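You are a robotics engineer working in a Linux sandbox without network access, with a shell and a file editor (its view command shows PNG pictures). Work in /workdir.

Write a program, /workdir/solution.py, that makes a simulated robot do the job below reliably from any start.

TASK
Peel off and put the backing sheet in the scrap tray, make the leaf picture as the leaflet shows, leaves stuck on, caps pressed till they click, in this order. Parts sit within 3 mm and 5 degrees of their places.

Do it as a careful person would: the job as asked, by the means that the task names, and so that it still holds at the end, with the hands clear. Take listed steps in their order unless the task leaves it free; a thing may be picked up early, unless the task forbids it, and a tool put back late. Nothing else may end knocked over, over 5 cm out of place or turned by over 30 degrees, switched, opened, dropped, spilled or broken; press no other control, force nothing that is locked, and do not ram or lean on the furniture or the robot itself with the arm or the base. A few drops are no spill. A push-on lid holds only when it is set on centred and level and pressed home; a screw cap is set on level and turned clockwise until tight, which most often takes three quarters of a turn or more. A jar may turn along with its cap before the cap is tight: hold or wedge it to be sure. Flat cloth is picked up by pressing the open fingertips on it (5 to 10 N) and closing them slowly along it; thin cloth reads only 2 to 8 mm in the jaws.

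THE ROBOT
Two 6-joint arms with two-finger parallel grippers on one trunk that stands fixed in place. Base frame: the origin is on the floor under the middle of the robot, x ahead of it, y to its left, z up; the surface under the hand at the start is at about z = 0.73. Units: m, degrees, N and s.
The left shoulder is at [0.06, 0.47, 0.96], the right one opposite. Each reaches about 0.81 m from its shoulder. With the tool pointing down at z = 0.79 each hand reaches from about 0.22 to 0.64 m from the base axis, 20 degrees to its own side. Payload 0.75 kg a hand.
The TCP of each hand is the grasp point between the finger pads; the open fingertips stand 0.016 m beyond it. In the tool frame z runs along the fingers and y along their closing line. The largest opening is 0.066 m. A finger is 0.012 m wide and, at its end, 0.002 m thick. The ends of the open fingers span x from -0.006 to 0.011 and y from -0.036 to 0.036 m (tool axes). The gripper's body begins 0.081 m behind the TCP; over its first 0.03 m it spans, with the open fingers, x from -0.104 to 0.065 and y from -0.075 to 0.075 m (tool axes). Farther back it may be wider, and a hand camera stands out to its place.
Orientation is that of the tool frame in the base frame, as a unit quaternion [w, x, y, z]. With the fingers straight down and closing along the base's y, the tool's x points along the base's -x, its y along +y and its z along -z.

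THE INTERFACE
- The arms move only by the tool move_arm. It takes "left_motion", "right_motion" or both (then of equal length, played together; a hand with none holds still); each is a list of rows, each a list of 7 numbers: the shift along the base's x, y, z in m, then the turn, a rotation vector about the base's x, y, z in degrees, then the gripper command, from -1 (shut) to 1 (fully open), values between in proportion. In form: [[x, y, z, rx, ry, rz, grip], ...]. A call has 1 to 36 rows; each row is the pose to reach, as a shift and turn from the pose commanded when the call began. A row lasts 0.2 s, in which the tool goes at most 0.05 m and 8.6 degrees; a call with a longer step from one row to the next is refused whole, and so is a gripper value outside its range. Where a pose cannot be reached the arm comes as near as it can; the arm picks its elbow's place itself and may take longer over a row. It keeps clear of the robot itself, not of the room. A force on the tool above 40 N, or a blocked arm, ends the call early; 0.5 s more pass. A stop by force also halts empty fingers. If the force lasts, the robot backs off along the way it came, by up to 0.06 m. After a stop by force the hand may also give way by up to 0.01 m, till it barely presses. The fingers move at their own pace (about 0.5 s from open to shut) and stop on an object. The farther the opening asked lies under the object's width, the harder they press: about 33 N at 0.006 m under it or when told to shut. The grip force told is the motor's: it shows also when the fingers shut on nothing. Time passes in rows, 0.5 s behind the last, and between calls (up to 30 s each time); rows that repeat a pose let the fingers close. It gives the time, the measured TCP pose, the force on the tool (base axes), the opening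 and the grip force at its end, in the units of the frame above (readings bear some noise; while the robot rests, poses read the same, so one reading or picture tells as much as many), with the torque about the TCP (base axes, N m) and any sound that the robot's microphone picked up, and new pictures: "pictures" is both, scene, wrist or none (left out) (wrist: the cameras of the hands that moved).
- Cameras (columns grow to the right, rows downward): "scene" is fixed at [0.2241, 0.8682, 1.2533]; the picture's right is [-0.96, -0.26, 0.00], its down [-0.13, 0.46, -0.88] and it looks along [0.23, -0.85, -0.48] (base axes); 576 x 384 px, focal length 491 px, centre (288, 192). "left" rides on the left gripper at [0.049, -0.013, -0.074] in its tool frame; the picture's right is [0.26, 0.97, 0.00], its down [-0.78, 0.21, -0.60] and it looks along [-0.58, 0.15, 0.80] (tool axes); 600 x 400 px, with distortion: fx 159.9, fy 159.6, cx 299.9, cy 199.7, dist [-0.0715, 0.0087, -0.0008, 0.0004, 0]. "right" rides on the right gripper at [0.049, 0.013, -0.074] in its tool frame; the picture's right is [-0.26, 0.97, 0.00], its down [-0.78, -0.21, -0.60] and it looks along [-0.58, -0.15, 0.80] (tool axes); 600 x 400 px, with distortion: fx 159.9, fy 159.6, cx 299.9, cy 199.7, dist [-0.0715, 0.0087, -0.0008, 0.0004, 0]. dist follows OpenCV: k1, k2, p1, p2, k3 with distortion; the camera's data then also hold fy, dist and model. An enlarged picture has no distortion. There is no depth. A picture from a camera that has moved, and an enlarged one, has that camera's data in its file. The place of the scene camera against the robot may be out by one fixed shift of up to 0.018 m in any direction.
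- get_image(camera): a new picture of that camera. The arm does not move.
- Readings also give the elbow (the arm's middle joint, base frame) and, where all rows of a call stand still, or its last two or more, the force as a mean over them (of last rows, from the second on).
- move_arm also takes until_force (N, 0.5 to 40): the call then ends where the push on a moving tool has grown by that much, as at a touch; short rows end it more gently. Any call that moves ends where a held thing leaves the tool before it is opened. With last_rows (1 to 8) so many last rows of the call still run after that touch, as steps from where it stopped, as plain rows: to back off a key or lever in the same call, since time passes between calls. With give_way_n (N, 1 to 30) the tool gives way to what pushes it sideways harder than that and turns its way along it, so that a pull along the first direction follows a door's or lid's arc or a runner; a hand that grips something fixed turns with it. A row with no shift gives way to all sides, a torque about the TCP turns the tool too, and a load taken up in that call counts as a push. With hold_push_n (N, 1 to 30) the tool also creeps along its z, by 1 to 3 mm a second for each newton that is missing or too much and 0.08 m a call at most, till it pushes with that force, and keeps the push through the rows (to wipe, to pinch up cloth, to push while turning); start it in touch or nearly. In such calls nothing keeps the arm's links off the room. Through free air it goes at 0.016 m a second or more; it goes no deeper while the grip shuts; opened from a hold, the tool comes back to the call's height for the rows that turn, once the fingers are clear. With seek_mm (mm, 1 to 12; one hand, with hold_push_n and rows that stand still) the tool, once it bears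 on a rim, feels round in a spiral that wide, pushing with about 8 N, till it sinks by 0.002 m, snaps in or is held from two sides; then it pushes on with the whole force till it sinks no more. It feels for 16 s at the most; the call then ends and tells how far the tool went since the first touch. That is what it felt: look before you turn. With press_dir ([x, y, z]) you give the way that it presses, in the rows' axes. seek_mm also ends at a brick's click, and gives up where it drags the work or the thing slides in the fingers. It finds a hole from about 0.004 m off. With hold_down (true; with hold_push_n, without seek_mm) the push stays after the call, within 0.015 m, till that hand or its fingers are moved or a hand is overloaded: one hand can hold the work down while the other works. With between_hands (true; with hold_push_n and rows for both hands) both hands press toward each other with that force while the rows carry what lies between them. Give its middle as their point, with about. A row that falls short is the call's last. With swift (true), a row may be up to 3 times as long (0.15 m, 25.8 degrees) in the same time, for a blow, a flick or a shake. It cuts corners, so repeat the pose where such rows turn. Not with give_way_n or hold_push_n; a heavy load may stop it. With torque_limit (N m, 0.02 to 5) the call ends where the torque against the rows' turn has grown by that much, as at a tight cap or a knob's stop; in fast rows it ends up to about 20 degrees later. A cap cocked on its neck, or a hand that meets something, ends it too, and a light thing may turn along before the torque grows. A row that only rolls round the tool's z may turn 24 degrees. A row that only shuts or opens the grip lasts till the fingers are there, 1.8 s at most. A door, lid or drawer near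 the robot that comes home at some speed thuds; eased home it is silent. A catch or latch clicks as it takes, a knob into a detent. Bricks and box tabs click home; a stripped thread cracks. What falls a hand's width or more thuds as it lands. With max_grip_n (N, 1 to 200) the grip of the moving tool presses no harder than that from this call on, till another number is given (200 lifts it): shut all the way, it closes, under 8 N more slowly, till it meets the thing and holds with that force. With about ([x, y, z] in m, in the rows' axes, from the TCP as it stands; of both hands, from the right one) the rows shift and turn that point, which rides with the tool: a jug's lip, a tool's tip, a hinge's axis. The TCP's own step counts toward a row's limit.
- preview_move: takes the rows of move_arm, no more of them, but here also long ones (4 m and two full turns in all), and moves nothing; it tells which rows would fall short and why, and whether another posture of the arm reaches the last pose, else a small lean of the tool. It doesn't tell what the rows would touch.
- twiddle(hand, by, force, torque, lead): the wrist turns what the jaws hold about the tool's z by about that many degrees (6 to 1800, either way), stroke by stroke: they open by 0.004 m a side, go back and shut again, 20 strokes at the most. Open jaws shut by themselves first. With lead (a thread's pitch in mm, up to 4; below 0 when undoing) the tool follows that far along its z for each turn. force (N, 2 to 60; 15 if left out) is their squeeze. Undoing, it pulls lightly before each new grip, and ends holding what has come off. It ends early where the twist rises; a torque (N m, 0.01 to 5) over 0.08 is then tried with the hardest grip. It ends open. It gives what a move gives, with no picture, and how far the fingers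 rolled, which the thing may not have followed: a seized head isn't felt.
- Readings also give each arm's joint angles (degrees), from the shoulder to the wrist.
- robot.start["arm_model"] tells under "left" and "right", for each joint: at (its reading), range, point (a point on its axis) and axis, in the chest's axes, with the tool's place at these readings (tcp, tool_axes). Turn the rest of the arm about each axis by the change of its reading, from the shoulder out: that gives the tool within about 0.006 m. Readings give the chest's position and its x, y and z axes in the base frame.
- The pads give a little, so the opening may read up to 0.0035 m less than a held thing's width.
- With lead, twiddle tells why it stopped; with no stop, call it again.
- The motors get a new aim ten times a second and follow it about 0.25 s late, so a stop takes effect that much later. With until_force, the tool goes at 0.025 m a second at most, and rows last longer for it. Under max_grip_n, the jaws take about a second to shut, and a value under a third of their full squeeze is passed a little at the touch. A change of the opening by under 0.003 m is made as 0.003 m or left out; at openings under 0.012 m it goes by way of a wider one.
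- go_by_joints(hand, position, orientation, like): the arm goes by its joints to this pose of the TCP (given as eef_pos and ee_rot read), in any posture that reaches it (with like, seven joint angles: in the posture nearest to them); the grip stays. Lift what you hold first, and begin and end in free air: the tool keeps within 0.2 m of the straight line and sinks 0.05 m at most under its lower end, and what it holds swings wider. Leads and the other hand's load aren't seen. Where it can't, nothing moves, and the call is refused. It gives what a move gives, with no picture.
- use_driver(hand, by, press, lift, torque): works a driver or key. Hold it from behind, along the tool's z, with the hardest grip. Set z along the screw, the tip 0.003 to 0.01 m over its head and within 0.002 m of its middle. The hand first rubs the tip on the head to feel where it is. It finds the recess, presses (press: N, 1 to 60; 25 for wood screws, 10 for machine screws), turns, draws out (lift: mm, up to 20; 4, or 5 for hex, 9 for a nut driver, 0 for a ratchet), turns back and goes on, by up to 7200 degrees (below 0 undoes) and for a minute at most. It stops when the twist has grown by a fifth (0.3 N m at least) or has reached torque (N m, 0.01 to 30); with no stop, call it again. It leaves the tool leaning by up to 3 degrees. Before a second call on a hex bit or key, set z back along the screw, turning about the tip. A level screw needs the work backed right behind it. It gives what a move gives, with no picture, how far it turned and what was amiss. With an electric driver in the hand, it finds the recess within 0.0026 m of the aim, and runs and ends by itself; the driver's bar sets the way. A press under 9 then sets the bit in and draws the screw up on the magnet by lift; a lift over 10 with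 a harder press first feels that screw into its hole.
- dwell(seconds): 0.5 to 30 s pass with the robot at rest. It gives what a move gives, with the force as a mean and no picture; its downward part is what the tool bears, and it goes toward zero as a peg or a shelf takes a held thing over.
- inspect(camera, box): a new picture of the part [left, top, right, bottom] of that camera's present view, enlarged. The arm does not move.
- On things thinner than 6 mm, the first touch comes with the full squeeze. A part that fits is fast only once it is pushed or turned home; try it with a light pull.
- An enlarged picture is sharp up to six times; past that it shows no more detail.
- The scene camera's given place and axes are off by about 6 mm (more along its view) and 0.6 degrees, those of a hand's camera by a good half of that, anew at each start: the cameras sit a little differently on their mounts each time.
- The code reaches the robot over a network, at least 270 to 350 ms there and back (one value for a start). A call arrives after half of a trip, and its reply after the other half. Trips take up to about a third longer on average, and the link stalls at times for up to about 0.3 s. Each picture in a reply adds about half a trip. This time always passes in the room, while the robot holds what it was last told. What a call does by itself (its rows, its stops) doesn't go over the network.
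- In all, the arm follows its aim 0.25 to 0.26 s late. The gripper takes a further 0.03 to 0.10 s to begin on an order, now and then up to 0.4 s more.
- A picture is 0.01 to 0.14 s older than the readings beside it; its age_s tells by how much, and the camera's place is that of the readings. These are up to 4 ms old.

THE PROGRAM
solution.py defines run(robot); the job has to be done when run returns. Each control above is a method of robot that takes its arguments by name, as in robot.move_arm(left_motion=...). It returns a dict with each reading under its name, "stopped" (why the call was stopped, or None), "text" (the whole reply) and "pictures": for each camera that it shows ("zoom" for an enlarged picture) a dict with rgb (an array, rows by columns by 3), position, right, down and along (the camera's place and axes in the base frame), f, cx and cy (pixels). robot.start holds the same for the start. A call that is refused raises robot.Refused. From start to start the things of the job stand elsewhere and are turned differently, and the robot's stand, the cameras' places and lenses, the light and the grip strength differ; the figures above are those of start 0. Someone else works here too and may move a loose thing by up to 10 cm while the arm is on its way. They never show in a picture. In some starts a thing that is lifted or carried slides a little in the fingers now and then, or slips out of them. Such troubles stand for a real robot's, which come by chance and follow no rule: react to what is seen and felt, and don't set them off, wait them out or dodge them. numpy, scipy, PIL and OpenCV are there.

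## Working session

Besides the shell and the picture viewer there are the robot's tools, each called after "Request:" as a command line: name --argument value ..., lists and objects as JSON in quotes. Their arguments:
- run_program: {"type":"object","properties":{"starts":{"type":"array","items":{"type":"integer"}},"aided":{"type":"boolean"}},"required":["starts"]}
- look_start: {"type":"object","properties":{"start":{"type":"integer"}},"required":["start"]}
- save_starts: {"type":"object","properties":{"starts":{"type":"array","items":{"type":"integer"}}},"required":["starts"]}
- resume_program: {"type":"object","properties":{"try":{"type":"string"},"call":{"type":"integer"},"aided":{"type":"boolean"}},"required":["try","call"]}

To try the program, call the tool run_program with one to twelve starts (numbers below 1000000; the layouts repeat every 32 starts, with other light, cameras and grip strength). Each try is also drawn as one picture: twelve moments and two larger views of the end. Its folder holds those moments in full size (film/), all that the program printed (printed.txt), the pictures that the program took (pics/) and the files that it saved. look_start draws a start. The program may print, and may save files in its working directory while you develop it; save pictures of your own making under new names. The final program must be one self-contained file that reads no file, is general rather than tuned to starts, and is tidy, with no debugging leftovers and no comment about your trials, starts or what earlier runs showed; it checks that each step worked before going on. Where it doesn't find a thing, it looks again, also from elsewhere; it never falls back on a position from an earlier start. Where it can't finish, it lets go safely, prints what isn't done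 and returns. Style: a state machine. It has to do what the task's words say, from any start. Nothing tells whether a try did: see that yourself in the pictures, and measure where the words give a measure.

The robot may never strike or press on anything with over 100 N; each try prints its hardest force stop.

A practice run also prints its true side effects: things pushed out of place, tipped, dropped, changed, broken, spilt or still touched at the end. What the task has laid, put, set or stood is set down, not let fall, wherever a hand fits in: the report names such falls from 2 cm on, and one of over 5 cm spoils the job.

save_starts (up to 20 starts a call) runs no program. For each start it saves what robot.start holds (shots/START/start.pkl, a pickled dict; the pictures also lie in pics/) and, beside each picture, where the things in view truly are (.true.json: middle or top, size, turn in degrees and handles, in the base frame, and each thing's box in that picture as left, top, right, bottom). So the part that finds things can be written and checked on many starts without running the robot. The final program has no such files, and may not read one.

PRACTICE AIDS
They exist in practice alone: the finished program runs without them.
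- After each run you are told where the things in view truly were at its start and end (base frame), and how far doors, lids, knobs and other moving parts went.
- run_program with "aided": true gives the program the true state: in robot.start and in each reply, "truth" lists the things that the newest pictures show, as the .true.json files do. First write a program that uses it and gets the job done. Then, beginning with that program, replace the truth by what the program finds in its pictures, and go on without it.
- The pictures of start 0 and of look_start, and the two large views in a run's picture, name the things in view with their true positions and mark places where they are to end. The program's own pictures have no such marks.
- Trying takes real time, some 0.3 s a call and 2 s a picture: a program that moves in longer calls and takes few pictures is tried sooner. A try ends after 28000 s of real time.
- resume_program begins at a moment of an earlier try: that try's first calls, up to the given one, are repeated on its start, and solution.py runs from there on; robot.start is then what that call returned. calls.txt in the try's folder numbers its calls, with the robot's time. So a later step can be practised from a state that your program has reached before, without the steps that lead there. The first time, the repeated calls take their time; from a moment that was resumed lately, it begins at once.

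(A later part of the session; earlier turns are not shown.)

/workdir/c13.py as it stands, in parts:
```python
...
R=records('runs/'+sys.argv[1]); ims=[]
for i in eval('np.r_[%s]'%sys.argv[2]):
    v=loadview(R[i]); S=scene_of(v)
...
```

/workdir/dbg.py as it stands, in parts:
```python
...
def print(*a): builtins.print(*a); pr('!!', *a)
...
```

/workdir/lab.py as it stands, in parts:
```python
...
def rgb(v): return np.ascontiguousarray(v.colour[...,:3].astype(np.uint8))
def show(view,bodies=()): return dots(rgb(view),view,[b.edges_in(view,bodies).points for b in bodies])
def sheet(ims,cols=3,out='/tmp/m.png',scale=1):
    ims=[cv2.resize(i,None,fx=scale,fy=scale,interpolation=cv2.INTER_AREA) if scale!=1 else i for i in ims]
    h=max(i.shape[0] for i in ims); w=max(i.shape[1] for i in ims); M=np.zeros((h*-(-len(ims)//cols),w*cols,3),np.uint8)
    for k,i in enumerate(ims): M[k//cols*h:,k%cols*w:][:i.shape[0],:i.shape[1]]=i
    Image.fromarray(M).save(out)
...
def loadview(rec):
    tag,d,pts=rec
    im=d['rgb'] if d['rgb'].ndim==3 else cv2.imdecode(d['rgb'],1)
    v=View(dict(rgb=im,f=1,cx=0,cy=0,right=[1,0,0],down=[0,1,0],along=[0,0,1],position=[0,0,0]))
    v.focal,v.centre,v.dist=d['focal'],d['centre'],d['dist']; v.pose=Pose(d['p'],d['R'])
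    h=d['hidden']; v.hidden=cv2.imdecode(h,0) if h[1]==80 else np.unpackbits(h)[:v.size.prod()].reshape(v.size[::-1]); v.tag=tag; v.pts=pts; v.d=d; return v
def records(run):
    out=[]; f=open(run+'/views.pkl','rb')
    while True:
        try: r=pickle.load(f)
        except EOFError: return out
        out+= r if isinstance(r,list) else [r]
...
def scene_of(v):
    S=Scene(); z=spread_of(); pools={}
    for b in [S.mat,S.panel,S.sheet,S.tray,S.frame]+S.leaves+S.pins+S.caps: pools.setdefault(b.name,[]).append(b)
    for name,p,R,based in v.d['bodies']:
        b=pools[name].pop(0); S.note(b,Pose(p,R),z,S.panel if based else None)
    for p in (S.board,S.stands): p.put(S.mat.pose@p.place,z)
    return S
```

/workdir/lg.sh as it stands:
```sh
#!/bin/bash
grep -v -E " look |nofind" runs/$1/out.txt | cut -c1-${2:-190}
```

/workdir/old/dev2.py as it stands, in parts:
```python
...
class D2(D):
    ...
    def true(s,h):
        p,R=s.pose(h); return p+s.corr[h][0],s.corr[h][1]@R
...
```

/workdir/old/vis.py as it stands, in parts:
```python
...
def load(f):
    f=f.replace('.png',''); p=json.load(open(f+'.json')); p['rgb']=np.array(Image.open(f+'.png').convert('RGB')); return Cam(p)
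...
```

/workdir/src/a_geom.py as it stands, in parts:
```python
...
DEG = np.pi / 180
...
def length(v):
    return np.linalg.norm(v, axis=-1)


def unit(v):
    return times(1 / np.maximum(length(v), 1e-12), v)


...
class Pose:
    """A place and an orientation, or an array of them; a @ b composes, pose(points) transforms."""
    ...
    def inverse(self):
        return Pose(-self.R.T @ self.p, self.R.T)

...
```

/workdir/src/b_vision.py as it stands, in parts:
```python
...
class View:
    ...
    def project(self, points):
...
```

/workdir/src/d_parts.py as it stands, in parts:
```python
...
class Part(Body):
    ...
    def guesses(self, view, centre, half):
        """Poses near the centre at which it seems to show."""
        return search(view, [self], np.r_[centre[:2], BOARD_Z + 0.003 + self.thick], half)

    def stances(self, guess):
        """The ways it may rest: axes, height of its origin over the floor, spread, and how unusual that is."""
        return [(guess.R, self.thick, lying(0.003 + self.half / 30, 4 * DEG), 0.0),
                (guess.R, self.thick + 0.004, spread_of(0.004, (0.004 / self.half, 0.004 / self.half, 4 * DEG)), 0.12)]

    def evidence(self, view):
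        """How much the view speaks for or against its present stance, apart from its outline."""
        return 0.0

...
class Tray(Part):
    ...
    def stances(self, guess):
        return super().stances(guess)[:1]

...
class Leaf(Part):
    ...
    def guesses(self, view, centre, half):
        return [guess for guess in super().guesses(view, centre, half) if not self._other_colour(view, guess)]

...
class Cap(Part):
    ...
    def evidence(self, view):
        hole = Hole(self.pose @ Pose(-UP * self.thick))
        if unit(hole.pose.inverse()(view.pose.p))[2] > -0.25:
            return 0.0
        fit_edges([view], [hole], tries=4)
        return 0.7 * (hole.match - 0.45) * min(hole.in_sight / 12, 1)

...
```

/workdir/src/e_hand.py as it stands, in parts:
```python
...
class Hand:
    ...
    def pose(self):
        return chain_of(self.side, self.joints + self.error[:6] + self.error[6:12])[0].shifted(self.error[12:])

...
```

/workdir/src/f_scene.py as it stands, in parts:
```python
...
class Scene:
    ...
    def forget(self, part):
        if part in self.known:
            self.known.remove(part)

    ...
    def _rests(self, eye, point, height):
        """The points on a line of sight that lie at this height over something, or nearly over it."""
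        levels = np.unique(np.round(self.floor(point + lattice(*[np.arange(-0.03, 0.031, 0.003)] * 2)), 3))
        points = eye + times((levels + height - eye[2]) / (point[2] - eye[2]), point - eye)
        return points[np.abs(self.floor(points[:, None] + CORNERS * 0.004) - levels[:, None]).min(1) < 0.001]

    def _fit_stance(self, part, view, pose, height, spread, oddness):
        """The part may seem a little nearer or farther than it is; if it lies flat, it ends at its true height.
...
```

```bash
cd /workdir; ./lg.sh 045_start106 150 | grep -v -E "nudge|start \[" | sed -n '/PRESS_CAP/,$p' | head -120
```

```text
PRESS_CAP c423 t642.2 
  REACH_FOR c423 t642.2 cap left cost 0.03 tilt 0>0 head -10>-30 to [-125.  122.   20.] y-29 l0
    find cap 0.84/52 [-250.   30.   -4.] y1 l0 0.3s
    picked gap 0.014 [-0.1 -0.   0.6 -0.   0.3 -0.2]
    sink 11 [-0.4 -0.1 10.9  0.3  0.4 -0.1] [ 0.2 -0.6  1.9  0.3 -0.  -0.1]
   REPLY 473 710.3 ['heard: snap']
     press 18 [-0.7  0.1 -1.  -0.   0.1 -0.1] [2.8, -0.6, 20.0]
PRESS_CAP c478 t715.8 
  REACH_FOR c478 t715.8 cap right cost 0.36 tilt 36>36 head -40>40 to [-122.  -44.   20.] y41 l0
    find cap 0.50/54 [-163. -226.    6.] y140 l90 0.4s
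!! Setback: the cap lies otherwise than it seemed
  BACK_OFF c484 t729.7 
PRESS_CAP c485 t733.0 
  REACH_FOR c485 t733.0 cap right cost 0.21 tilt 42>-30 head -41>-60 to [-162. -264.    7.] y121 l18
    find cap 0.71/53 [-163. -227.    5.] y-179 l180 0.4s
!! Setback: the cap lies otherwise than it seemed
  BACK_OFF c488 t738.0 
PRESS_CAP c489 t741.2 
  REACH_FOR c489 t741.2 cap right cost 0.09 tilt -30>42 head -80>-60 to [-162. -264.    8.] y-152 l108
    find cap 0.87/48 [-159. -229.    5.] y1 l0 1.8s
!! Setback: the cap lies otherwise than it seemed
  BACK_OFF c493 t750.1 
PRESS_CAP c494 t753.5 
  REACH_FOR c494 t753.5 cap right cost 0.36 tilt 36>36 head -40>40 to [-122.  -44.   20.] y41 l0
    find cap 0.59/54 [-163. -226.    6.] y136 l90 0.7s
!! Setback: the cap lies otherwise than it seemed
  BACK_OFF c498 t761.5 
SURVEY c499 t764.9 
    find scrap tray 0.95/81 [  -1. -244.   19.] y0 l0 0.2s
    find cap 0.85/50 [-219. -319.    5.] y1 l0 2.5s
    find cap 0.93/53 [-160. -229.    5.] y1 l0 2.7s
    find cap 0.94/53 [-158.  317.    5.] y1 l0 0.9s
PEEL c525 t804.3 
LAY_LEAF c525 t804.3 
LAY_FRAME c525 t804.3 
PRESS_CAP c525 t804.3 
  REACH_FOR c525 t804.3 cap right cost 0.36 tilt 36>36 head -40>40 to [-122.  -44.   20.] y41 l0
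    find cap 0.46/54 [-164. -226.    6.] y135 l90 0.4s
!! Setback: the cap lies otherwise than it seemed
  BACK_OFF c530 t815.9 
PRESS_CAP c531 t819.2 
  REACH_FOR c531 t819.2 cap right cost 0.14 tilt 42>-30 head -46>-60 to [-162. -264.    7.] y121 l18
    find cap 0.73/53 [-163. -227.    5.] y-179 l180 0.6s
!! Setback: the cap lies otherwise than it seemed
  BACK_OFF c534 t824.1 
PRESS_CAP c535 t827.5 
  REACH_FOR c535 t827.5 cap right cost 0.09 tilt -30>42 head -80>-60 to [-162. -264.    8.] y-152 l108
    find cap 0.76/48 [-160. -229.    5.] y1 l0 0.4s
!! Setback: the cap lies otherwise than it seemed
  BACK_OFF c539 t836.3 
PRESS_CAP c540 t839.6 
  REACH_FOR c540 t839.6 cap right cost 0.37 tilt 36>36 head -40>40 to [-122.  -44.   20.] y41 l0
    find cap 0.54/54 [-164. -226.    6.] y138 l90 0.4s
!! Setback: the cap lies otherwise than it seemed
  BACK_OFF c544 t847.4 
SURVEY c545 t850.8 
    find scrap tray 0.96/78 [  -1. -244.   19.] y0 l0 0.3s
    find cap 0.83/50 [-219. -318.    5.] y1 l0 2.2s
    find cap 0.93/53 [-159. -228.    5.] y1 l0 2.1s
    find cap 0.93/53 [-158.  317.    5.] y1 l0 1.9s
PEEL c571 t890.8 
LAY_LEAF c571 t890.8 
LAY_FRAME c571 t890.8 
PRESS_CAP c571 t890.8 
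  REACH_FOR c571 t890.8 cap right cost 0.36 tilt 36>36 head -40>40 to [-122.  -44.   20.] y41 l0
    find cap 0.45/54 [-164. -226.    6.] y139 l90 0.3s
!! Setback: the cap lies otherwise than it seemed
  BACK_OFF c576 t903.2 
PRESS_CAP c577 t906.4 
  REACH_FOR c577 t906.4 cap right cost 0.20 tilt 42>-30 head -41>-60 to [-162. -264.    7.] y121 l18
    find cap 0.73/53 [-163. -227.    5.] y-179 l180 0.4s
!! Setback: the cap lies otherwise than it seemed
  BACK_OFF c580 t911.4 
PRESS_CAP c581 t914.6 
  REACH_FOR c581 t914.6 cap right cost 0.09 tilt -30>42 head -80>-60 to [-162. -264.    8.] y-152 l108
    find cap 0.85/48 [-159. -229.    5.] y1 l0 0.4s
!! Setback: the cap lies otherwise than it seemed
  BACK_OFF c585 t923.4 
PRESS_CAP c586 t926.6 
  REACH_FOR c586 t926.6 cap right cost 0.36 tilt 36>36 head -40>40 to [-122.  -44.   20.] y41 l0
    find cap 0.70/54 [-160. -229.    5.] y1 l0 0.4s
    picked gap 0.0137 [-0.1  0.  -0.2  0.1  0.1  0.2]
    sink 9 [ 0.4  0.6 11.   0.4 -0.7 -0.3] [ 0.5  1.   1.2  0.3 -0.9  0.1]
   REPLY 638 998.9 ['heard: snap']
     press 18 [-0.7  0.3 -1.2 -0.1  0.2  0.1] [-6.0, -7.5, 20.6]
PRESS_CAP c643 t1004.5 
  REACH_FOR c643 t1004.5 cap right cost 0.00 tilt 0>0 head 40>50 to [-210. -132.    5.] y51 l0
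    find cap 0.86/52 [-219. -319.    5.] y1 l0 0.3s
    picked gap 0.0137 [0.1 0.  1.  0.  0.1 0.5]
      SLOW settle
    find cap 0.84/53 [-212. -132.    5.] y1 l0 0.9s
  REACH_FOR c687 t1061.5 cap left cost 0.34 tilt 36>36 head -40>-20 to [ 42. 124.  20.] y-19 l0
    find cap 0.82/53 [-212. -132.    5.] y1 l0 0.4s
    picked gap 0.0137 [0.8 0.  0.4 0.4 0.3 0.5]
    sink 12 [ 0.3  0.  12.  -0.4 -0.7 -0.1] [ 1.3 -1.1  1.6 -0.8 -1.5 -0.4]
   REPLY 736 1135.7 ['heard: snap']
     press 18 [ 0.5  0.5 -0.7 -0.4 -0.2  0.2] [-1.6, 0.9, 18.6]
PRESS_CAP c741 t1141.3 
  REACH_FOR c741 t1141.3 frame left cost 0.31 tilt 24>24 head 0>-1 to [-61. 160.  14.] y-0 l0
      before fingers 0 believed [  18.2 -119.8    0.     0.     0.     0.9] hand [552.4 113.3 766. ] 
      after fingers [ 0.3 -0.8  0.7 -0.3  0.   0.4] 0.0111 
      before fingers 0.022 believed [-2.3 -4.5  0.   0.   0.  -0.2] hand [532.1 229.5 766.2] 
      after fingers [-0.2 -0.8  0.1 -0.2 -0.1  0.3] 0.022 
  SLID [-2.8 -3.9  0.   0.   0.   0.5] 
  REACH_FOR c765 t1180.2 cap left cost 0.42 tilt 36>36 head 80>-30 to [21. 74. 20.] y-29 l0
    find cap 0.78/54 [-158.  317.    5.] y1 l0 0.3s
    picked gap 0.0138 [ 0.4 -0.   1.  -0.1  0.  -0.2]
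    sink 8 [-0.2  0.  10.8 -0.5 -0.8  0.1] [ 0.9 -0.3  6.8 -0.6 -1.1  0.3]
    sink 7 [-0.1  0.3 10.9  0.7  0.2 -0.2] [ 0.9 -0.5  7.3  0.3 -0.5 -0. ]
    sink 11 [ 0.1  0.4 11.   0.8  0.4 -0. ] [ 1.  -0.8  2.2  0.3  0.2 -0.1]
   REPLY 866 1306.4 ['heard: snap']
     press 18 [ 0.2 -0.2  0.9 -0.3 -0.1  0.3] [17.4, -10.6, 8.2]
PRESS_CAP c871 t1312.3 
CENTRE_PANEL c871 t1312.3 
  REACH_FOR c875 t1319.0 frame left cost 1.11 tilt 36>36 head -0>-1 to [-0.  0. 14.] y-0 l0
      before fingers 0 believed [-60.5 155.8   0.    0.    0.    0.7] hand [531.4 229.4 765.2] 
      after fingers [ 0.2 -0.5  0.3 -0.  -0.1  0.1] 0.0108 
      SLOW settle
      before fingers 0.022 believed [1.3 1.7 0.  0.  0.  0.5] hand [595.1  74.1 765.1] 
      after fingers [ 1.8 -0.1  1.1 -0.1 -0.4 -0.1] 0.022 
```

```bash
cd /workdir; sed -n '/class Cap/,$p' src/d_parts.py; sed -n '/^PRESS_CAP c478/,/^SURVEY c499/p' runs/045_start106/out.txt | cut -c1-200; cat c11.py c8.py
```

```text
class Cap(Part):
    """Its origin is its middle, and its z points to its closed end."""

    name, half, thick, symmetry, least_match = "cap", 0.0075, 0.006, 10 * DEG, 0.3
    holds, hold_costs, gap = pads_at(0 * UP, 0, TILTS, 0.004), tilt_cost(TILTS), 0.028
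    slack = spread_of((0.0003, 0.0001, 0.0003), (0, 1.5 * DEG, 0))
    contrast = np.array([[0.0, 0.0, 0.0, 1.0], [0.0, -0.3, 0.0, 0.0]])
    profile = MM * np.array([(7.37, -5.9), (7.37, 3.9), (4.4, 5.9)])

    def distance(self, points):
        return length((points - self.pose.p)[..., :2]) - self.half - 0.002 * np.sin(self.pose.lean)

    @property
    def top(self):
        return self.pose.p[2] + self.thick

    def silhouette(self, eye):
        return turned_outline(self.profile, eye, 0.001)

    def evidence(self, view):
        hole = Hole(self.pose @ Pose(-UP * self.thick))
        if unit(hole.pose.inverse()(view.pose.p))[2] > -0.25:
            return 0.0
        fit_edges([view], [hole], tries=4)
        return 0.7 * (hole.match - 0.45) * min(hole.in_sight / 12, 1)

    def covers(self, points, eye):
        return length(np.cross(unit(points - eye), self.pose.p - eye)) < 0.009

    def guesses(self, view, centre, half):
        """Brass is the least blue thing on the table."""
        points, colours, seen = view.from_above(np.r_[centre[:2], BOARD_Z + 0.003], half + 0.02, 0.001)
        blueness = cv2.morphologyEx(gaussian_filter(colours[..., 3], 0.8), cv2.MORPH_OPEN, disc(3))
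        depth = seen * (1 - blueness / np.maximum(cv2.morphologyEx(blueness * seen, cv2.MORPH_CLOSE, disc(15)), 1))
        scale = np.maximum(0.14, 0.5 * maximum_filter(gaussian_filter(depth, 2.0), 31))
        shape = gaussian_filter(np.clip(depth / scale - 0.5, 0, 1), 5.5)
        likely = (gaussian_filter(depth, 4.0) > 0.17) & (np.abs(points - centre)[..., :2].max(-1) < half)
        return [Pose(points[index]) for index in peaks(shape, 15, 0.3, 200) if likely[index]][:12]

    def stances(self, guess):
        def leaning(lean, count):
            return turn(times(np.arange(count) * 2 * np.pi / count, UP)) @ turn(LEFT * lean)

        return ([(np.eye(3), self.thick, lying(0.002, 0), 0.0), (turn(LEFT * np.pi), self.thick, lying(0.002, 0), 0.03)]
                + [(axes, self.half, lying(0.002, 18 * DEG), 0.08) for axes in leaning(np.pi / 2, 8)]
                + [(axes, 0.009, spread_of(0.002, (0.15, 0.15, 0)), 0.13) for axes in leaning(35 * DEG, 6)])

    def gripped(self, hold):
        return Pose(hold.p * [1, 0, 1], turn(np.cross(hold.R[:, 2], unit(hold.R[:, 2] * [1, 0, 1]))) @ hold.R)


class Pin(Part):
    """A corner pin of the panel; its origin is the middle of its top."""

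    name, half, height, symmetry = "pin", 0.0023, 0.015, 10 * DEG
    holds, hold_costs, gap = pads_at(-0.007 * UP, 0, TILTS, 0.004), tilt_cost(TILTS), 0.016
    contrast = Cap.contrast[:1]
    profile = MM * np.array([(2.3, -15.0), (2.3, -1.0), (1.3, 0.0)])

    def __init__(self, corner):
        super().__init__()
        self.place = Pose(corner * PIN_AT + UP * self.height)
        self.seat = Pose(UP * (Frame.thick + Cap.thick - self.height))

    def silhouette(self, eye):
        """Its top, and its foot, which shows till the frame is on."""
        edges = turned_outline(self.profile, eye, 0.0005)
        return edges[(edges.points[:, 2] > -0.004) | (np.abs(edges.points[:, 2] + 0.011) < 0.0035)]
PRESS_CAP c478 t715.8 
  REACH_FOR c478 t715.8 cap right cost 0.36 tilt 36>36 head -40>40 to [-122.  -44.   20.] y41 l0
      look 152 r [ 0.2  0.6  0.7  0.3 -0.  -0.2] mat0.95/48 cap0.66/85 scr0.53/74 
    find cap 0.50/54 [-163. -226.    6.] y140 l90 0.4s
!! Setback: the cap lies otherwise than it seemed
  BACK_OFF c484 t729.7 
PRESS_CAP c485 t733.0 
  REACH_FOR c485 t733.0 cap right cost 0.21 tilt 42>-30 head -41>-60 to [-162. -264.    7.] y121 l18
      look 154 r [-0.8  0.5 -0.3 -0.  -0.2 -0. ] mat0.98/53 scr0.66/76 bac0.93/40 cap0.37/82 
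    find cap 0.71/53 [-163. -227.    5.] y-179 l180 0.4s
!! Setback: the cap lies otherwise than it seemed
  BACK_OFF c488 t738.0 
PRESS_CAP c489 t741.2 
  REACH_FOR c489 t741.2 cap right cost 0.09 tilt -30>42 head -80>-60 to [-162. -264.    8.] y-152 l108
      look 156 r [ 0.2 -0.9 -1.  -0.2 -0.1  0.2] mat0.86/32 scr0.90/45 bac0.83/51 cap0.05/71 
    find cap 0.87/48 [-159. -229.    5.] y1 l0 1.8s
!! Setback: the cap lies otherwise than it seemed
  BACK_OFF c493 t750.1 
PRESS_CAP c494 t753.5 
  REACH_FOR c494 t753.5 cap right cost 0.36 tilt 36>36 head -40>40 to [-122.  -44.   20.] y41 l0
      look 158 r [-0.4  0.4 -0.   0.1  0.  -0.1] mat0.97/52 scr0.74/80 cap0.69/84 
    find cap 0.59/54 [-163. -226.    6.] y136 l90 0.7s
!! Setback: the cap lies otherwise than it seemed
  BACK_OFF c498 t761.5 
SURVEY c499 t764.9 
from lab import *
import sys
def pic(run,n):
    d=json.load(open('%s/pics/%s.json'%(run,n))); d['rgb']=np.array(Image.open('%s/pics/%s.png'%(run,n)).convert('RGB')); return View(d)
run='runs/042_start34'; R=records(run); ims=[]
for rec,a,b in ((6,'021_zoom','023_zoom'),(311,'992_zoom','993_zoom')):
    v=loadview(R[rec]); S=scene_of(v); A,B=pic(run,a),pic(run,b)
    B.pose=Pose(v.pose.p,v.pose.R@A.told.R.T@B.told.R)
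    cap=Cap(); centre=S.mat.pose((-.17,-.31,0))
    G=cap.guesses(v,centre,.115); print([(S.mat.pose.inverse()(g.p)*1e3).round() for g in G])
    g=min(G,key=lambda g:length(B.project(g.p)-B.size/2)); res=[]
    for axes,h,sp,odd in cap.stances(g):
        for pt in S._rests(B.pose.p,g.p,h):
            s=S._fit_stance(cap,B,Pose(pt,axes),h,sp,odd); res.append((s,cap.match,cap.in_sight,cap.evidence(B),cap.pose.lean/DEG,S.mat.pose.inverse()(cap.pose.p)*1e3,show(B,[cap])))
    for r in res[:4]+sorted(res,key=lambda r:-r[0])[:3]: print(np.round(r[:5],2),r[5])
    ims+=[res[0][6][100:300,200:400],max(res,key=lambda r:r[0])[6][100:300,200:400]]
sheet(ims,4,scale=1.5)
import sys,re
from lab import *
import multiprocessing as mp
def work(run):
    R=records(run); out=[]
    L=open(run+'/out.txt').read().split('\n')
    idx=[]
    for a,b in zip(L,L[1:]):
        m=re.match(r'\s+look (\d+)',a)
        if m and ('find cap' in b or 'picked gap 0.01' in b and 'cap' in a): idx.append(int(m.group(1)))
    if len(idx)>30: idx=idx[:30]
    for i in idx:
        v=loadview(R[i]); S=scene_of(v); nxt=scene_of(loadview(R[min(i+1,len(R)-1)]))
        c=[c for c in S.caps+nxt.caps if c.local is not None and c.base is None and (c in S.known or c in nxt.known)]
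        if not c: continue
        cap=min(c,key=lambda c: length(v.project(c.pose.p)-v.size/2)); p=cap.pose
        px=0.0075*v.focal[0]/length(p.p-v.pose.p)
        if px<25 or not v.shows(v.project(p.p)): continue
        for o in S.caps:
            if o in S.known and length(o.pose.p-p.p)<.003: S.forget(o)
        cap=Cap(); res=[]
        for axes,h,sp,odd in cap.stances(p):
            for pt in S._rests(v.pose.p,p.p,h):
                s=S._fit_stance(cap,v,Pose(pt,axes),h,sp,odd); res.append((s,cap.match,cap.evidence(v),cap.pose.R[:,2],cap.pose.lean/DEG))
        res.sort(key=lambda r:-r[0]); b=res[0]; o=[r for r in res if r[3]@b[3]<.9][0]
        out.append('%s %3d px%3d was l%3.0f -> l%3.0f b%4.0f s%.2f m%.2f e%5.2f | l%3.0f s%.2f m%.2f e%5.2f %s'%(run[5:],i,px,p.lean/DEG,b[4],bearing(b[3])/DEG,*b[:3],o[4],*o[:3],'' if b[3]@p.R[:,2]>.9 else 'CHANGED'))
    return out
with mp.Pool(2) as P:
    for o in P.map(work,['runs/'+r for r in sys.argv[1:]]): print('\n'.join(o))
```

```bash
cd /workdir; sed -n '/class Hole/,/class Cap/p' src/d_parts.py; sed -n '/def turned_outline/,/^class/p' src/d_parts.py;  ./lg.sh 045_start108 150 | grep -B3 -A1 "lies otherwise"; grep -B2 "lies otherwise" runs/045_start108/out.txt | grep look | cut -c1-100; cat > c17.py <<'E'
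from lab import *
import sys
run='runs/'+sys.argv[1]; R=records(run); ims=[]
for i in eval('np.r_[%s]'%sys.argv[2]):
    v=loadview(R[i]); S=scene_of(v)
    c=[c for c in S.caps if c in S.known and c.base is None]
    cap=min(c,key=lambda c: length(v.project(c.pose.p)-v.size/2)); p=cap.pose; S.forget(cap); res=[]
    G=cap.guesses(v,p.p,0.02); print(i,'guesses',[(S.mat.pose.inverse()(g.p)*1e3).round() for g in G], 'slant %.0f'%(np.arccos(unit(v.pose.p-p.p)[2])/DEG))
    g=G[0] if G else p
    for axes,h,sp,odd in cap.stances(g):
        for pt in S._rests(v.pose.p,g.p,h):
            s=S._fit_stance(cap,v,Pose(pt,axes),h,sp,odd); res.append((s,cap.match,cap.in_sight,cap.evidence(v),cap.pose.lean/DEG,S.mat.pose.inverse()(cap.pose.p)*1e3,show(v,[cap])))
    top=sorted(res,key=lambda r:-r[0])
    for r in res[:2]+top[:2]: print('   ',np.round(r[:5],2),r[5])
    u=v.project(p.p).astype(int); r=int(0.018*v.focal[0]/length(p.p-v.pose.p))
    crop=lambda im: cv2.resize(cv2.getRectSubPix(im,(2*r,2*r),(float(u[0]),float(u[1]))),(330,330),interpolation=cv2.INTER_CUBIC)
    ims+=[crop(rgb(v)),crop(np.repeat(v.colour[...,3:].astype(np.uint8),3,2)),crop(res[0][6]),crop(top[0][6])]
sheet(ims,4)
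E
python c17.py 045_start106 152,154,156,158
```

```text
class Hole(Body):
    """The hole in the open end of a cap; its wall is darker than its rim."""

    half, radius = 0.02, 0.00295
    contrast = np.array([[0.2, 0.8, 0.0, 0.0]])

    def __init__(self, pose):
        super().__init__(pose, spread_of(0.0005), ring_edges(self.radius, 0, 24))


class Cap(Part):
def turned_outline(profile, eye, step):
    """The outline of a convex turned body, whose profile holds radii and heights, as seen from the eye."""
    points = np.vstack([ring_edges(radius, z, 48).points for radius, z in profile])
    sight = unit(-eye)
    across = unit(np.cross(sight, [0.8, 0.6, 0.0]))
    flat = (points - eye) @ np.c_[across, np.cross(sight, across)] / ((points - eye) @ sight)[:, None]
    hull = points[cv2.convexHull(flat.astype(np.float32), returnPoints=False)[:, 0]]
    runs = np.roll(hull, -1, 0) - hull
    spans = length(np.cross(runs, sight))
    marks, ends = np.arange(step / 2, spans.sum(), step), np.cumsum(spans)
    piece = np.searchsorted(ends, marks)
    points = hull[piece] + times(1 - (ends[piece] - marks) / spans[piece], runs[piece])
    return Edges(points, unit(runs[piece]), unit(np.cross(runs[piece], sight)))


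def crossing(points, eye, z):
    """Where the lines of sight through the points cross the level z."""
    drop = points[:, 2:] - eye[2]
    return (eye + (points - eye) * (z - eye[2]) / np.where(np.abs(drop) < 1e-6, -1e-6, drop))[:, :2]


def tilt_cost(tilts):
    return 0.25 * np.abs(tilts) / TILTS[-1]


class Part(Body):
PRESS_CAP c331 t448.7 
  REACH_FOR c331 t448.7 cap right cost 0.98 tilt -30>-30 head -0>-38 to [-138. -264.    8.] y141 l32
    find cap 0.77/36 [-243. -311.   -1.] y-10 l34 0.7s
!! Setback: the cap lies otherwise than it seemed
  BACK_OFF c336 t461.1 
PRESS_CAP c337 t464.3 
  REACH_FOR c337 t464.3 cap right cost 1.55 tilt -18>12 head -0>-40 to [-138. -264.    5.] y-49 l2
    find cap 0.72/53 [-244. -311.    1.] y179 l36 0.4s
!! Setback: the cap lies otherwise than it seemed
  BACK_OFF c340 t469.0 
PRESS_CAP c341 t472.2 
  REACH_FOR c341 t472.2 cap right cost 0.38 tilt -24>-30 head -2>-40 to [-138. -264.    8.] y141 l30
    find cap 0.64/49 [-245. -312.   -4.] y-2 l0 0.6s
!! Setback: the cap lies otherwise than it seemed
  BACK_OFF c344 t476.8 
--
PRESS_CAP c486 t664.7 
  REACH_FOR c486 t664.7 cap right cost 0.47 tilt -30>-30 head 0>-30 to [-138.  -99.    5.] y-32 l0
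    find cap 0.76/44 [-244. -312.   -1.] y180 l32 0.9s
!! Setback: the cap lies otherwise than it seemed
  BACK_OFF c492 t677.0 
      look 102 r [ 1.9 -1.3 -1.4 -0.2 -0.3 -0.2] cap0.63/51 scr0.08/29 bac0.06/29 
      look 104 r [-0.6 -0.1  2.7  0.2 -0.5  0. ] mat0.29/45 scr0.46/79 cap0.46/74 
      look 106 r [ 0.8  0.3 -2.1 -0.3 -0.1 -1. ] mat0.41/42 scr0.20/50 bac0.06/38 cap0.53/76 
      look 148 r [ 1.4  0.1  0.3  0.  -0.2 -0. ] scr0.16/30 bac0.04/27 cap0.48/60 
152 guesses [array([-161., -228.,    2.])] slant 51
    [ 0.22  0.22 53.    0.    0.  ] [-162.81 -226.78    5.  ]
    [  0.33   0.66  53.    -0.3  180.  ] [-161.97 -227.26    5.  ]
    [ 0.42  0.5  54.    0.   90.  ] [-163.13 -226.31    6.5 ]
    [  0.33   0.66  53.    -0.3  180.  ] [-161.97 -227.26    5.  ]
154 guesses [array([-161., -228.,    2.])] slant 55
    [ 0.31  0.31 53.    0.    0.  ] [-162.31 -227.2     5.  ]
    [  0.4    0.69  53.    -0.25 180.  ] [-162.51 -226.96    5.  ]
    [  0.4    0.69  53.    -0.25 180.  ] [-162.51 -226.96    5.  ]
    [ 0.31  0.39 50.    0.   90.  ] [-164.55 -226.34    6.5 ]
156 guesses [array([-159., -229.,    2.])] slant 6
    [ 0.86  0.86 48.    0.    0.  ] [-158.9  -228.98    5.  ]
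    [  0.51   0.85  48.    -0.32 180.  ] [-158.73 -228.92    5.  ]
    [ 0.86  0.86 48.    0.    0.  ] [-158.9  -228.98    5.  ]
    [  0.51   0.85  48.    -0.32 180.  ] [-158.73 -228.92    5.  ]
158 guesses [array([-161., -228.,    2.])] slant 49
    [ 0.21  0.21 54.    0.    0.  ] [-162.19 -226.99    5.  ]
    [  0.39   0.72  54.    -0.3  180.  ] [-161.44 -227.54    5.  ]
    [ 0.51  0.59 54.    0.   90.  ] [-162.63 -226.33    6.5 ]
    [  0.39   0.72  54.    -0.3  180.  ] [-161.44 -227.54    5.  ]
```

View /tmp/m.png

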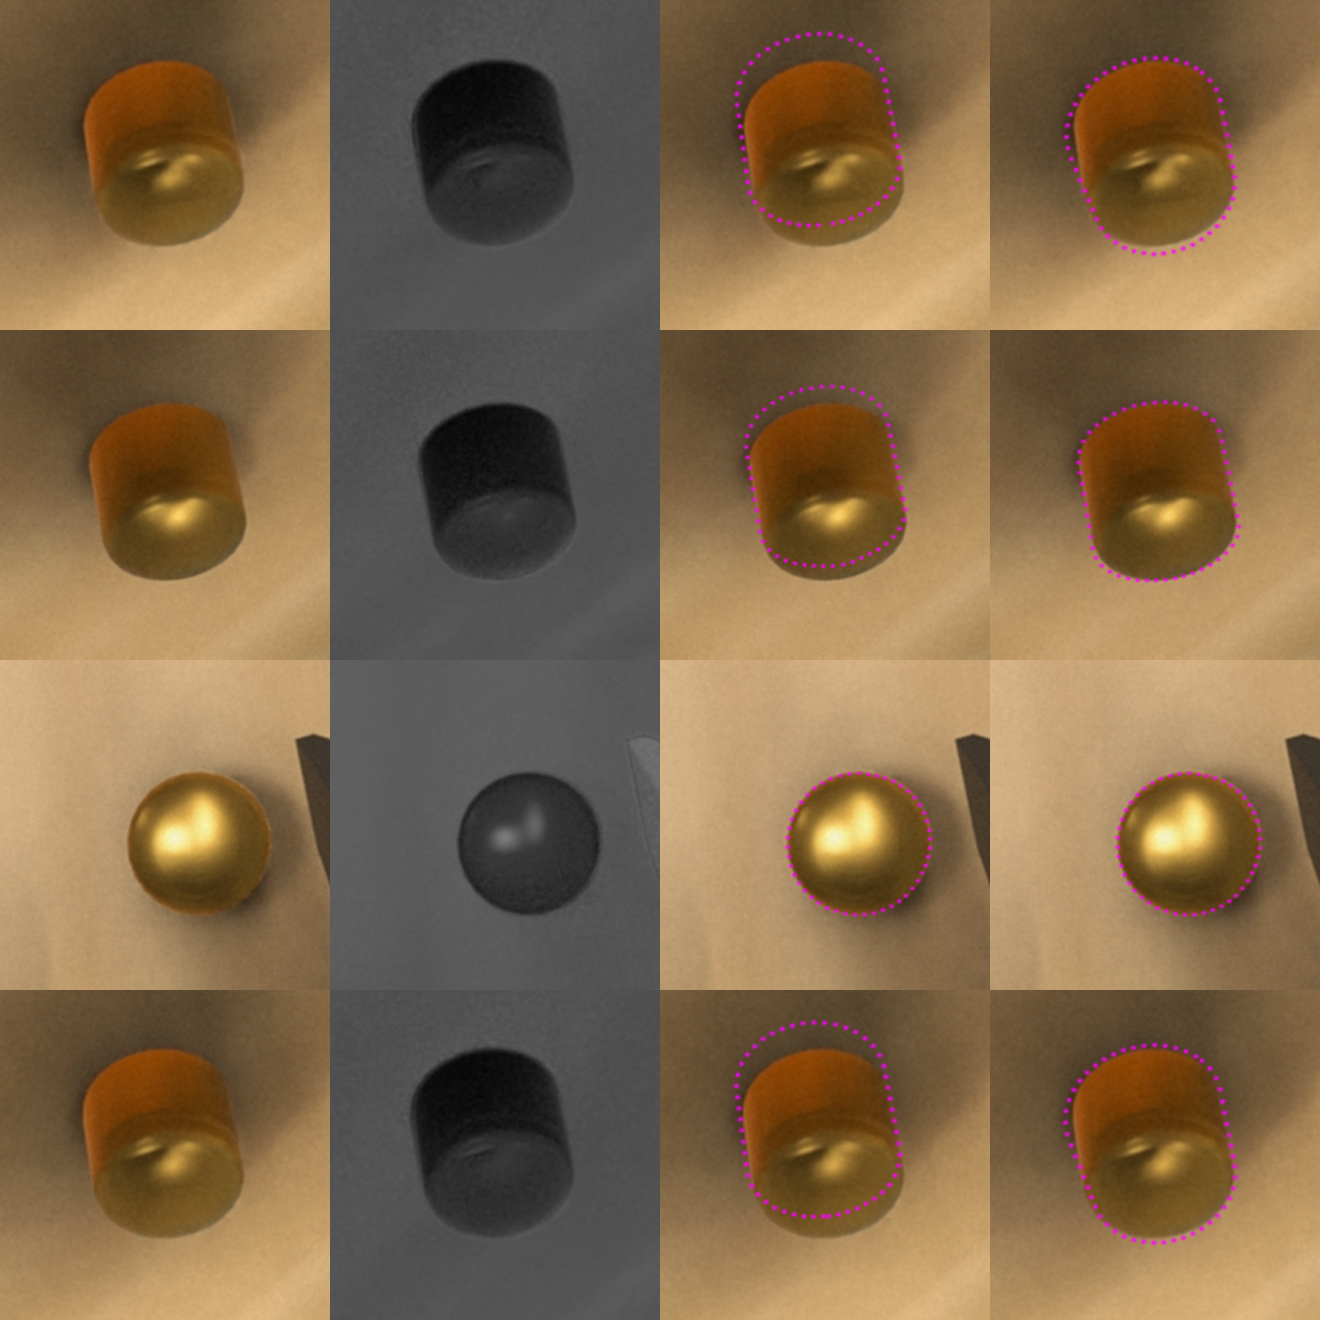

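```bash
cd /workdir; python c17.py 045_start108 102,104,106,148; ./lg.sh 045_start108 150 | grep -v -E "nudge|start \[" | sed -n '/^PRESS_CAP c331/,/^PRESS_CAP c5[3-9]/p' | head -60; python - <<'E'
import json,glob
f=sorted(glob.glob('/workdir/shots/12/pics/*scene*.true.json'))[0]
T=json.load(open(f)); T=T.get('things',T) if isinstance(T,dict) else T
for t in T:
    if 'cap' in t['name'] or 'foil' in t['name']: print({k:v for k,v in t.items() if k!='box'})
E
```

```text
102 guesses [array([-244., -312.,    2.])] slant 5
    [ 0.46  0.5  33.    0.    0.  ] [-245.03 -311.58   -4.  ]
    [  0.07   0.46  32.    -0.32 180.  ] [-244.97 -311.36   -4.  ]
    [ 0.61  0.76 35.    0.   34.5 ] [-244.06 -311.28   -0.47]
    [ 0.46  0.5  33.    0.    0.  ] [-245.03 -311.58   -4.  ]
104 guesses [array([-244., -311.,    2.])] slant 11
    [ 0.36  0.36 49.    0.    0.  ] [-244.15 -311.74   -4.  ]
    [  0.01   0.36  50.    -0.32 180.  ] [-244.32 -311.63   -4.  ]
    [ 0.57  0.7  53.    0.   36.16] [-244.23 -311.19    0.65]
    [ 0.42  0.55 54.    0.   29.33] [-243.09 -311.47    0.18]
106 guesses [array([-244., -311.,    2.])] slant 7
    [ 0.63  0.63 49.    0.    0.  ] [-245.15 -311.86   -4.  ]
    [  0.28   0.63  49.    -0.32 180.  ] [-245.27 -311.63   -4.  ]
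    [ 0.63  0.63 49.    0.    0.  ] [-245.15 -311.86   -4.  ]
    [ 0.62  0.75 53.    0.   33.83] [-244.16 -311.51   -0.84]
148 guesses [array([-244., -313.,    2.])] slant 6
    [ 0.61  0.61 42.    0.    0.  ] [-245.43 -312.61   -4.  ]
    [  0.27   0.62  42.    -0.32 180.  ] [-245.5  -312.43   -4.  ]
    [ 0.61  0.74 44.    0.   32.18] [-244.38 -312.39   -1.32]
    [ 0.61  0.61 42.    0.    0.  ] [-245.43 -312.61   -4.  ]
PRESS_CAP c331 t448.7 
  REACH_FOR c331 t448.7 cap right cost 0.98 tilt -30>-30 head -0>-38 to [-138. -264.    8.] y141 l32
    find cap 0.77/36 [-243. -311.   -1.] y-10 l34 0.7s
!! Setback: the cap lies otherwise than it seemed
  BACK_OFF c336 t461.1 
PRESS_CAP c337 t464.3 
  REACH_FOR c337 t464.3 cap right cost 1.55 tilt -18>12 head -0>-40 to [-138. -264.    5.] y-49 l2
    find cap 0.72/53 [-244. -311.    1.] y179 l36 0.4s
!! Setback: the cap lies otherwise than it seemed
  BACK_OFF c340 t469.0 
PRESS_CAP c341 t472.2 
  REACH_FOR c341 t472.2 cap right cost 0.38 tilt -24>-30 head -2>-40 to [-138. -264.    8.] y141 l30
    find cap 0.64/49 [-245. -312.   -4.] y-2 l0 0.6s
!! Setback: the cap lies otherwise than it seemed
  BACK_OFF c344 t476.8 
PRESS_CAP c345 t479.8 
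  REACH_FOR c345 t479.8 cap left cost 0.04 tilt -6>-6 head -10>-28 to [ 41. 121.  20.] y-30 l0
    find cap 0.82/51 [-167.  326.    5.] y-2 l0 0.6s
    picked gap 0.014 [ 0.6 -0.   0.   0.   0.1 -0.1]
    sink 9 [-0.2  0.2 11.5  0.6  0.9  0. ] [-0.5 -0.3  0.9  0.4  0.8 -0.1]
   REPLY 384 531.7 ['heard: snap']
     press 18 [-1.2  1.6 -1.8  0.1 -0.2 -0. ] [13.6, -9.1, 8.0]
PRESS_CAP c389 t536.8 
  REACH_FOR c389 t536.8 cap right cost 0.12 tilt -6>-6 head -40>-58 to [-124.  -45.   20.] y-59 l0
    find cap 0.84/47 [-191. -272.    5.] y-2 l0 0.5s
    picked gap 0.0136 [ 0.6  0.  -0.4  0.  -0.3 -0.4]
    sink 10 [ 0.6  0.3 11.4  1.  -0.1  0. ] [ 0.5  1.   1.1  1.2 -0.2  0.1]
   REPLY 435 598.6 ['heard: snap']
     press 18 [-0.7  0.5 -1.2  0.1 -0.4  0.6] [-2.3, -4.1, 19.8]
PRESS_CAP c440 t604.0 
  REACH_FOR c440 t604.0 cap left cost 0.27 tilt -30>-30 head 0>2 to [-125.  122.   20.] y0 l0
    find cap 0.94/39 [-250.  175.   -4.] y-2 l0 0.9s
    picked gap 0.014 [-0.3  0.   0.8  0.1  0.2 -0.2]
    sink 7 [ 0.2  0.1 11.2  0.7  0.2 -0.6] [-0.3 -0.7  1.1  0.2  0.5  0.1]
   REPLY 481 659.5 ['heard: snap']
     press 18 [-0.4  0.1 -0.3 -0.2 -0.4 -0.5] [4.2, -4.2, 8.2]
PRESS_CAP c486 t664.7 
  REACH_FOR c486 t664.7 cap right cost 0.47 tilt -30>-30 head 0>-30 to [-138.  -99.    5.] y-32 l0
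    find cap 0.76/44 [-244. -312.   -1.] y180 l32 0.9s
!! Setback: the cap lies otherwise than it seemed
  BACK_OFF c492 t677.0 
PRESS_CAP c493 t680.1 
  REACH_FOR c493 t680.1 cap right cost 1.18 tilt -18>-30 head 0>-39 to [-138. -231.    7.] y139 l20
    find cap 0.73/52 [-244. -312.    1.] y178 l34 0.4s
    picked gap 0.0136 [-0.3 -0.   0.2 -0.9  0.5 -1.4]
      SLOW settle
    find cap 0.67/48 [-136. -232.    5.] y-2 l0 0.9s
PRESS_CAP c533 t727.4 
{'name': 'corner cap', 'centre': [0.21, 0.247, 0.736], 'size': [0.015, 0.015, 0.012], 'yaw': 37.0, 'tilt': 0, 'foot_top_z': [0.73, 0.742]}
{'name': 'corner cap', 'centre': [0.294, 0.398, 0.745], 'size': [0.015, 0.015, 0.012], 'yaw': -142.0, 'tilt': 0, 'foot_top_z': [0.739, 0.751]}
{'name': 'corner cap', 'centre': [0.216, -0.24, 0.739], 'size': [0.015, 0.015, 0.012], 'yaw': -33.0, 'tilt': 34, 'foot_top_z': [0.728, 0.749]}
{'name': 'corner cap', 'centre': [0.27, -0.2, 0.745], 'size': [0.015, 0.015, 0.012], 'yaw': 33.0, 'tilt': 0, 'foot_top_z': [0.739, 0.751]}
{'name': 'foil panel', 'centre': [0.46, 0.072, 0.751], 'size': [0.184, 0.184, 0.021], 'yaw': -90.0, 'tilt': 0, 'foot_top_z': [0.74, 0.761]}
```

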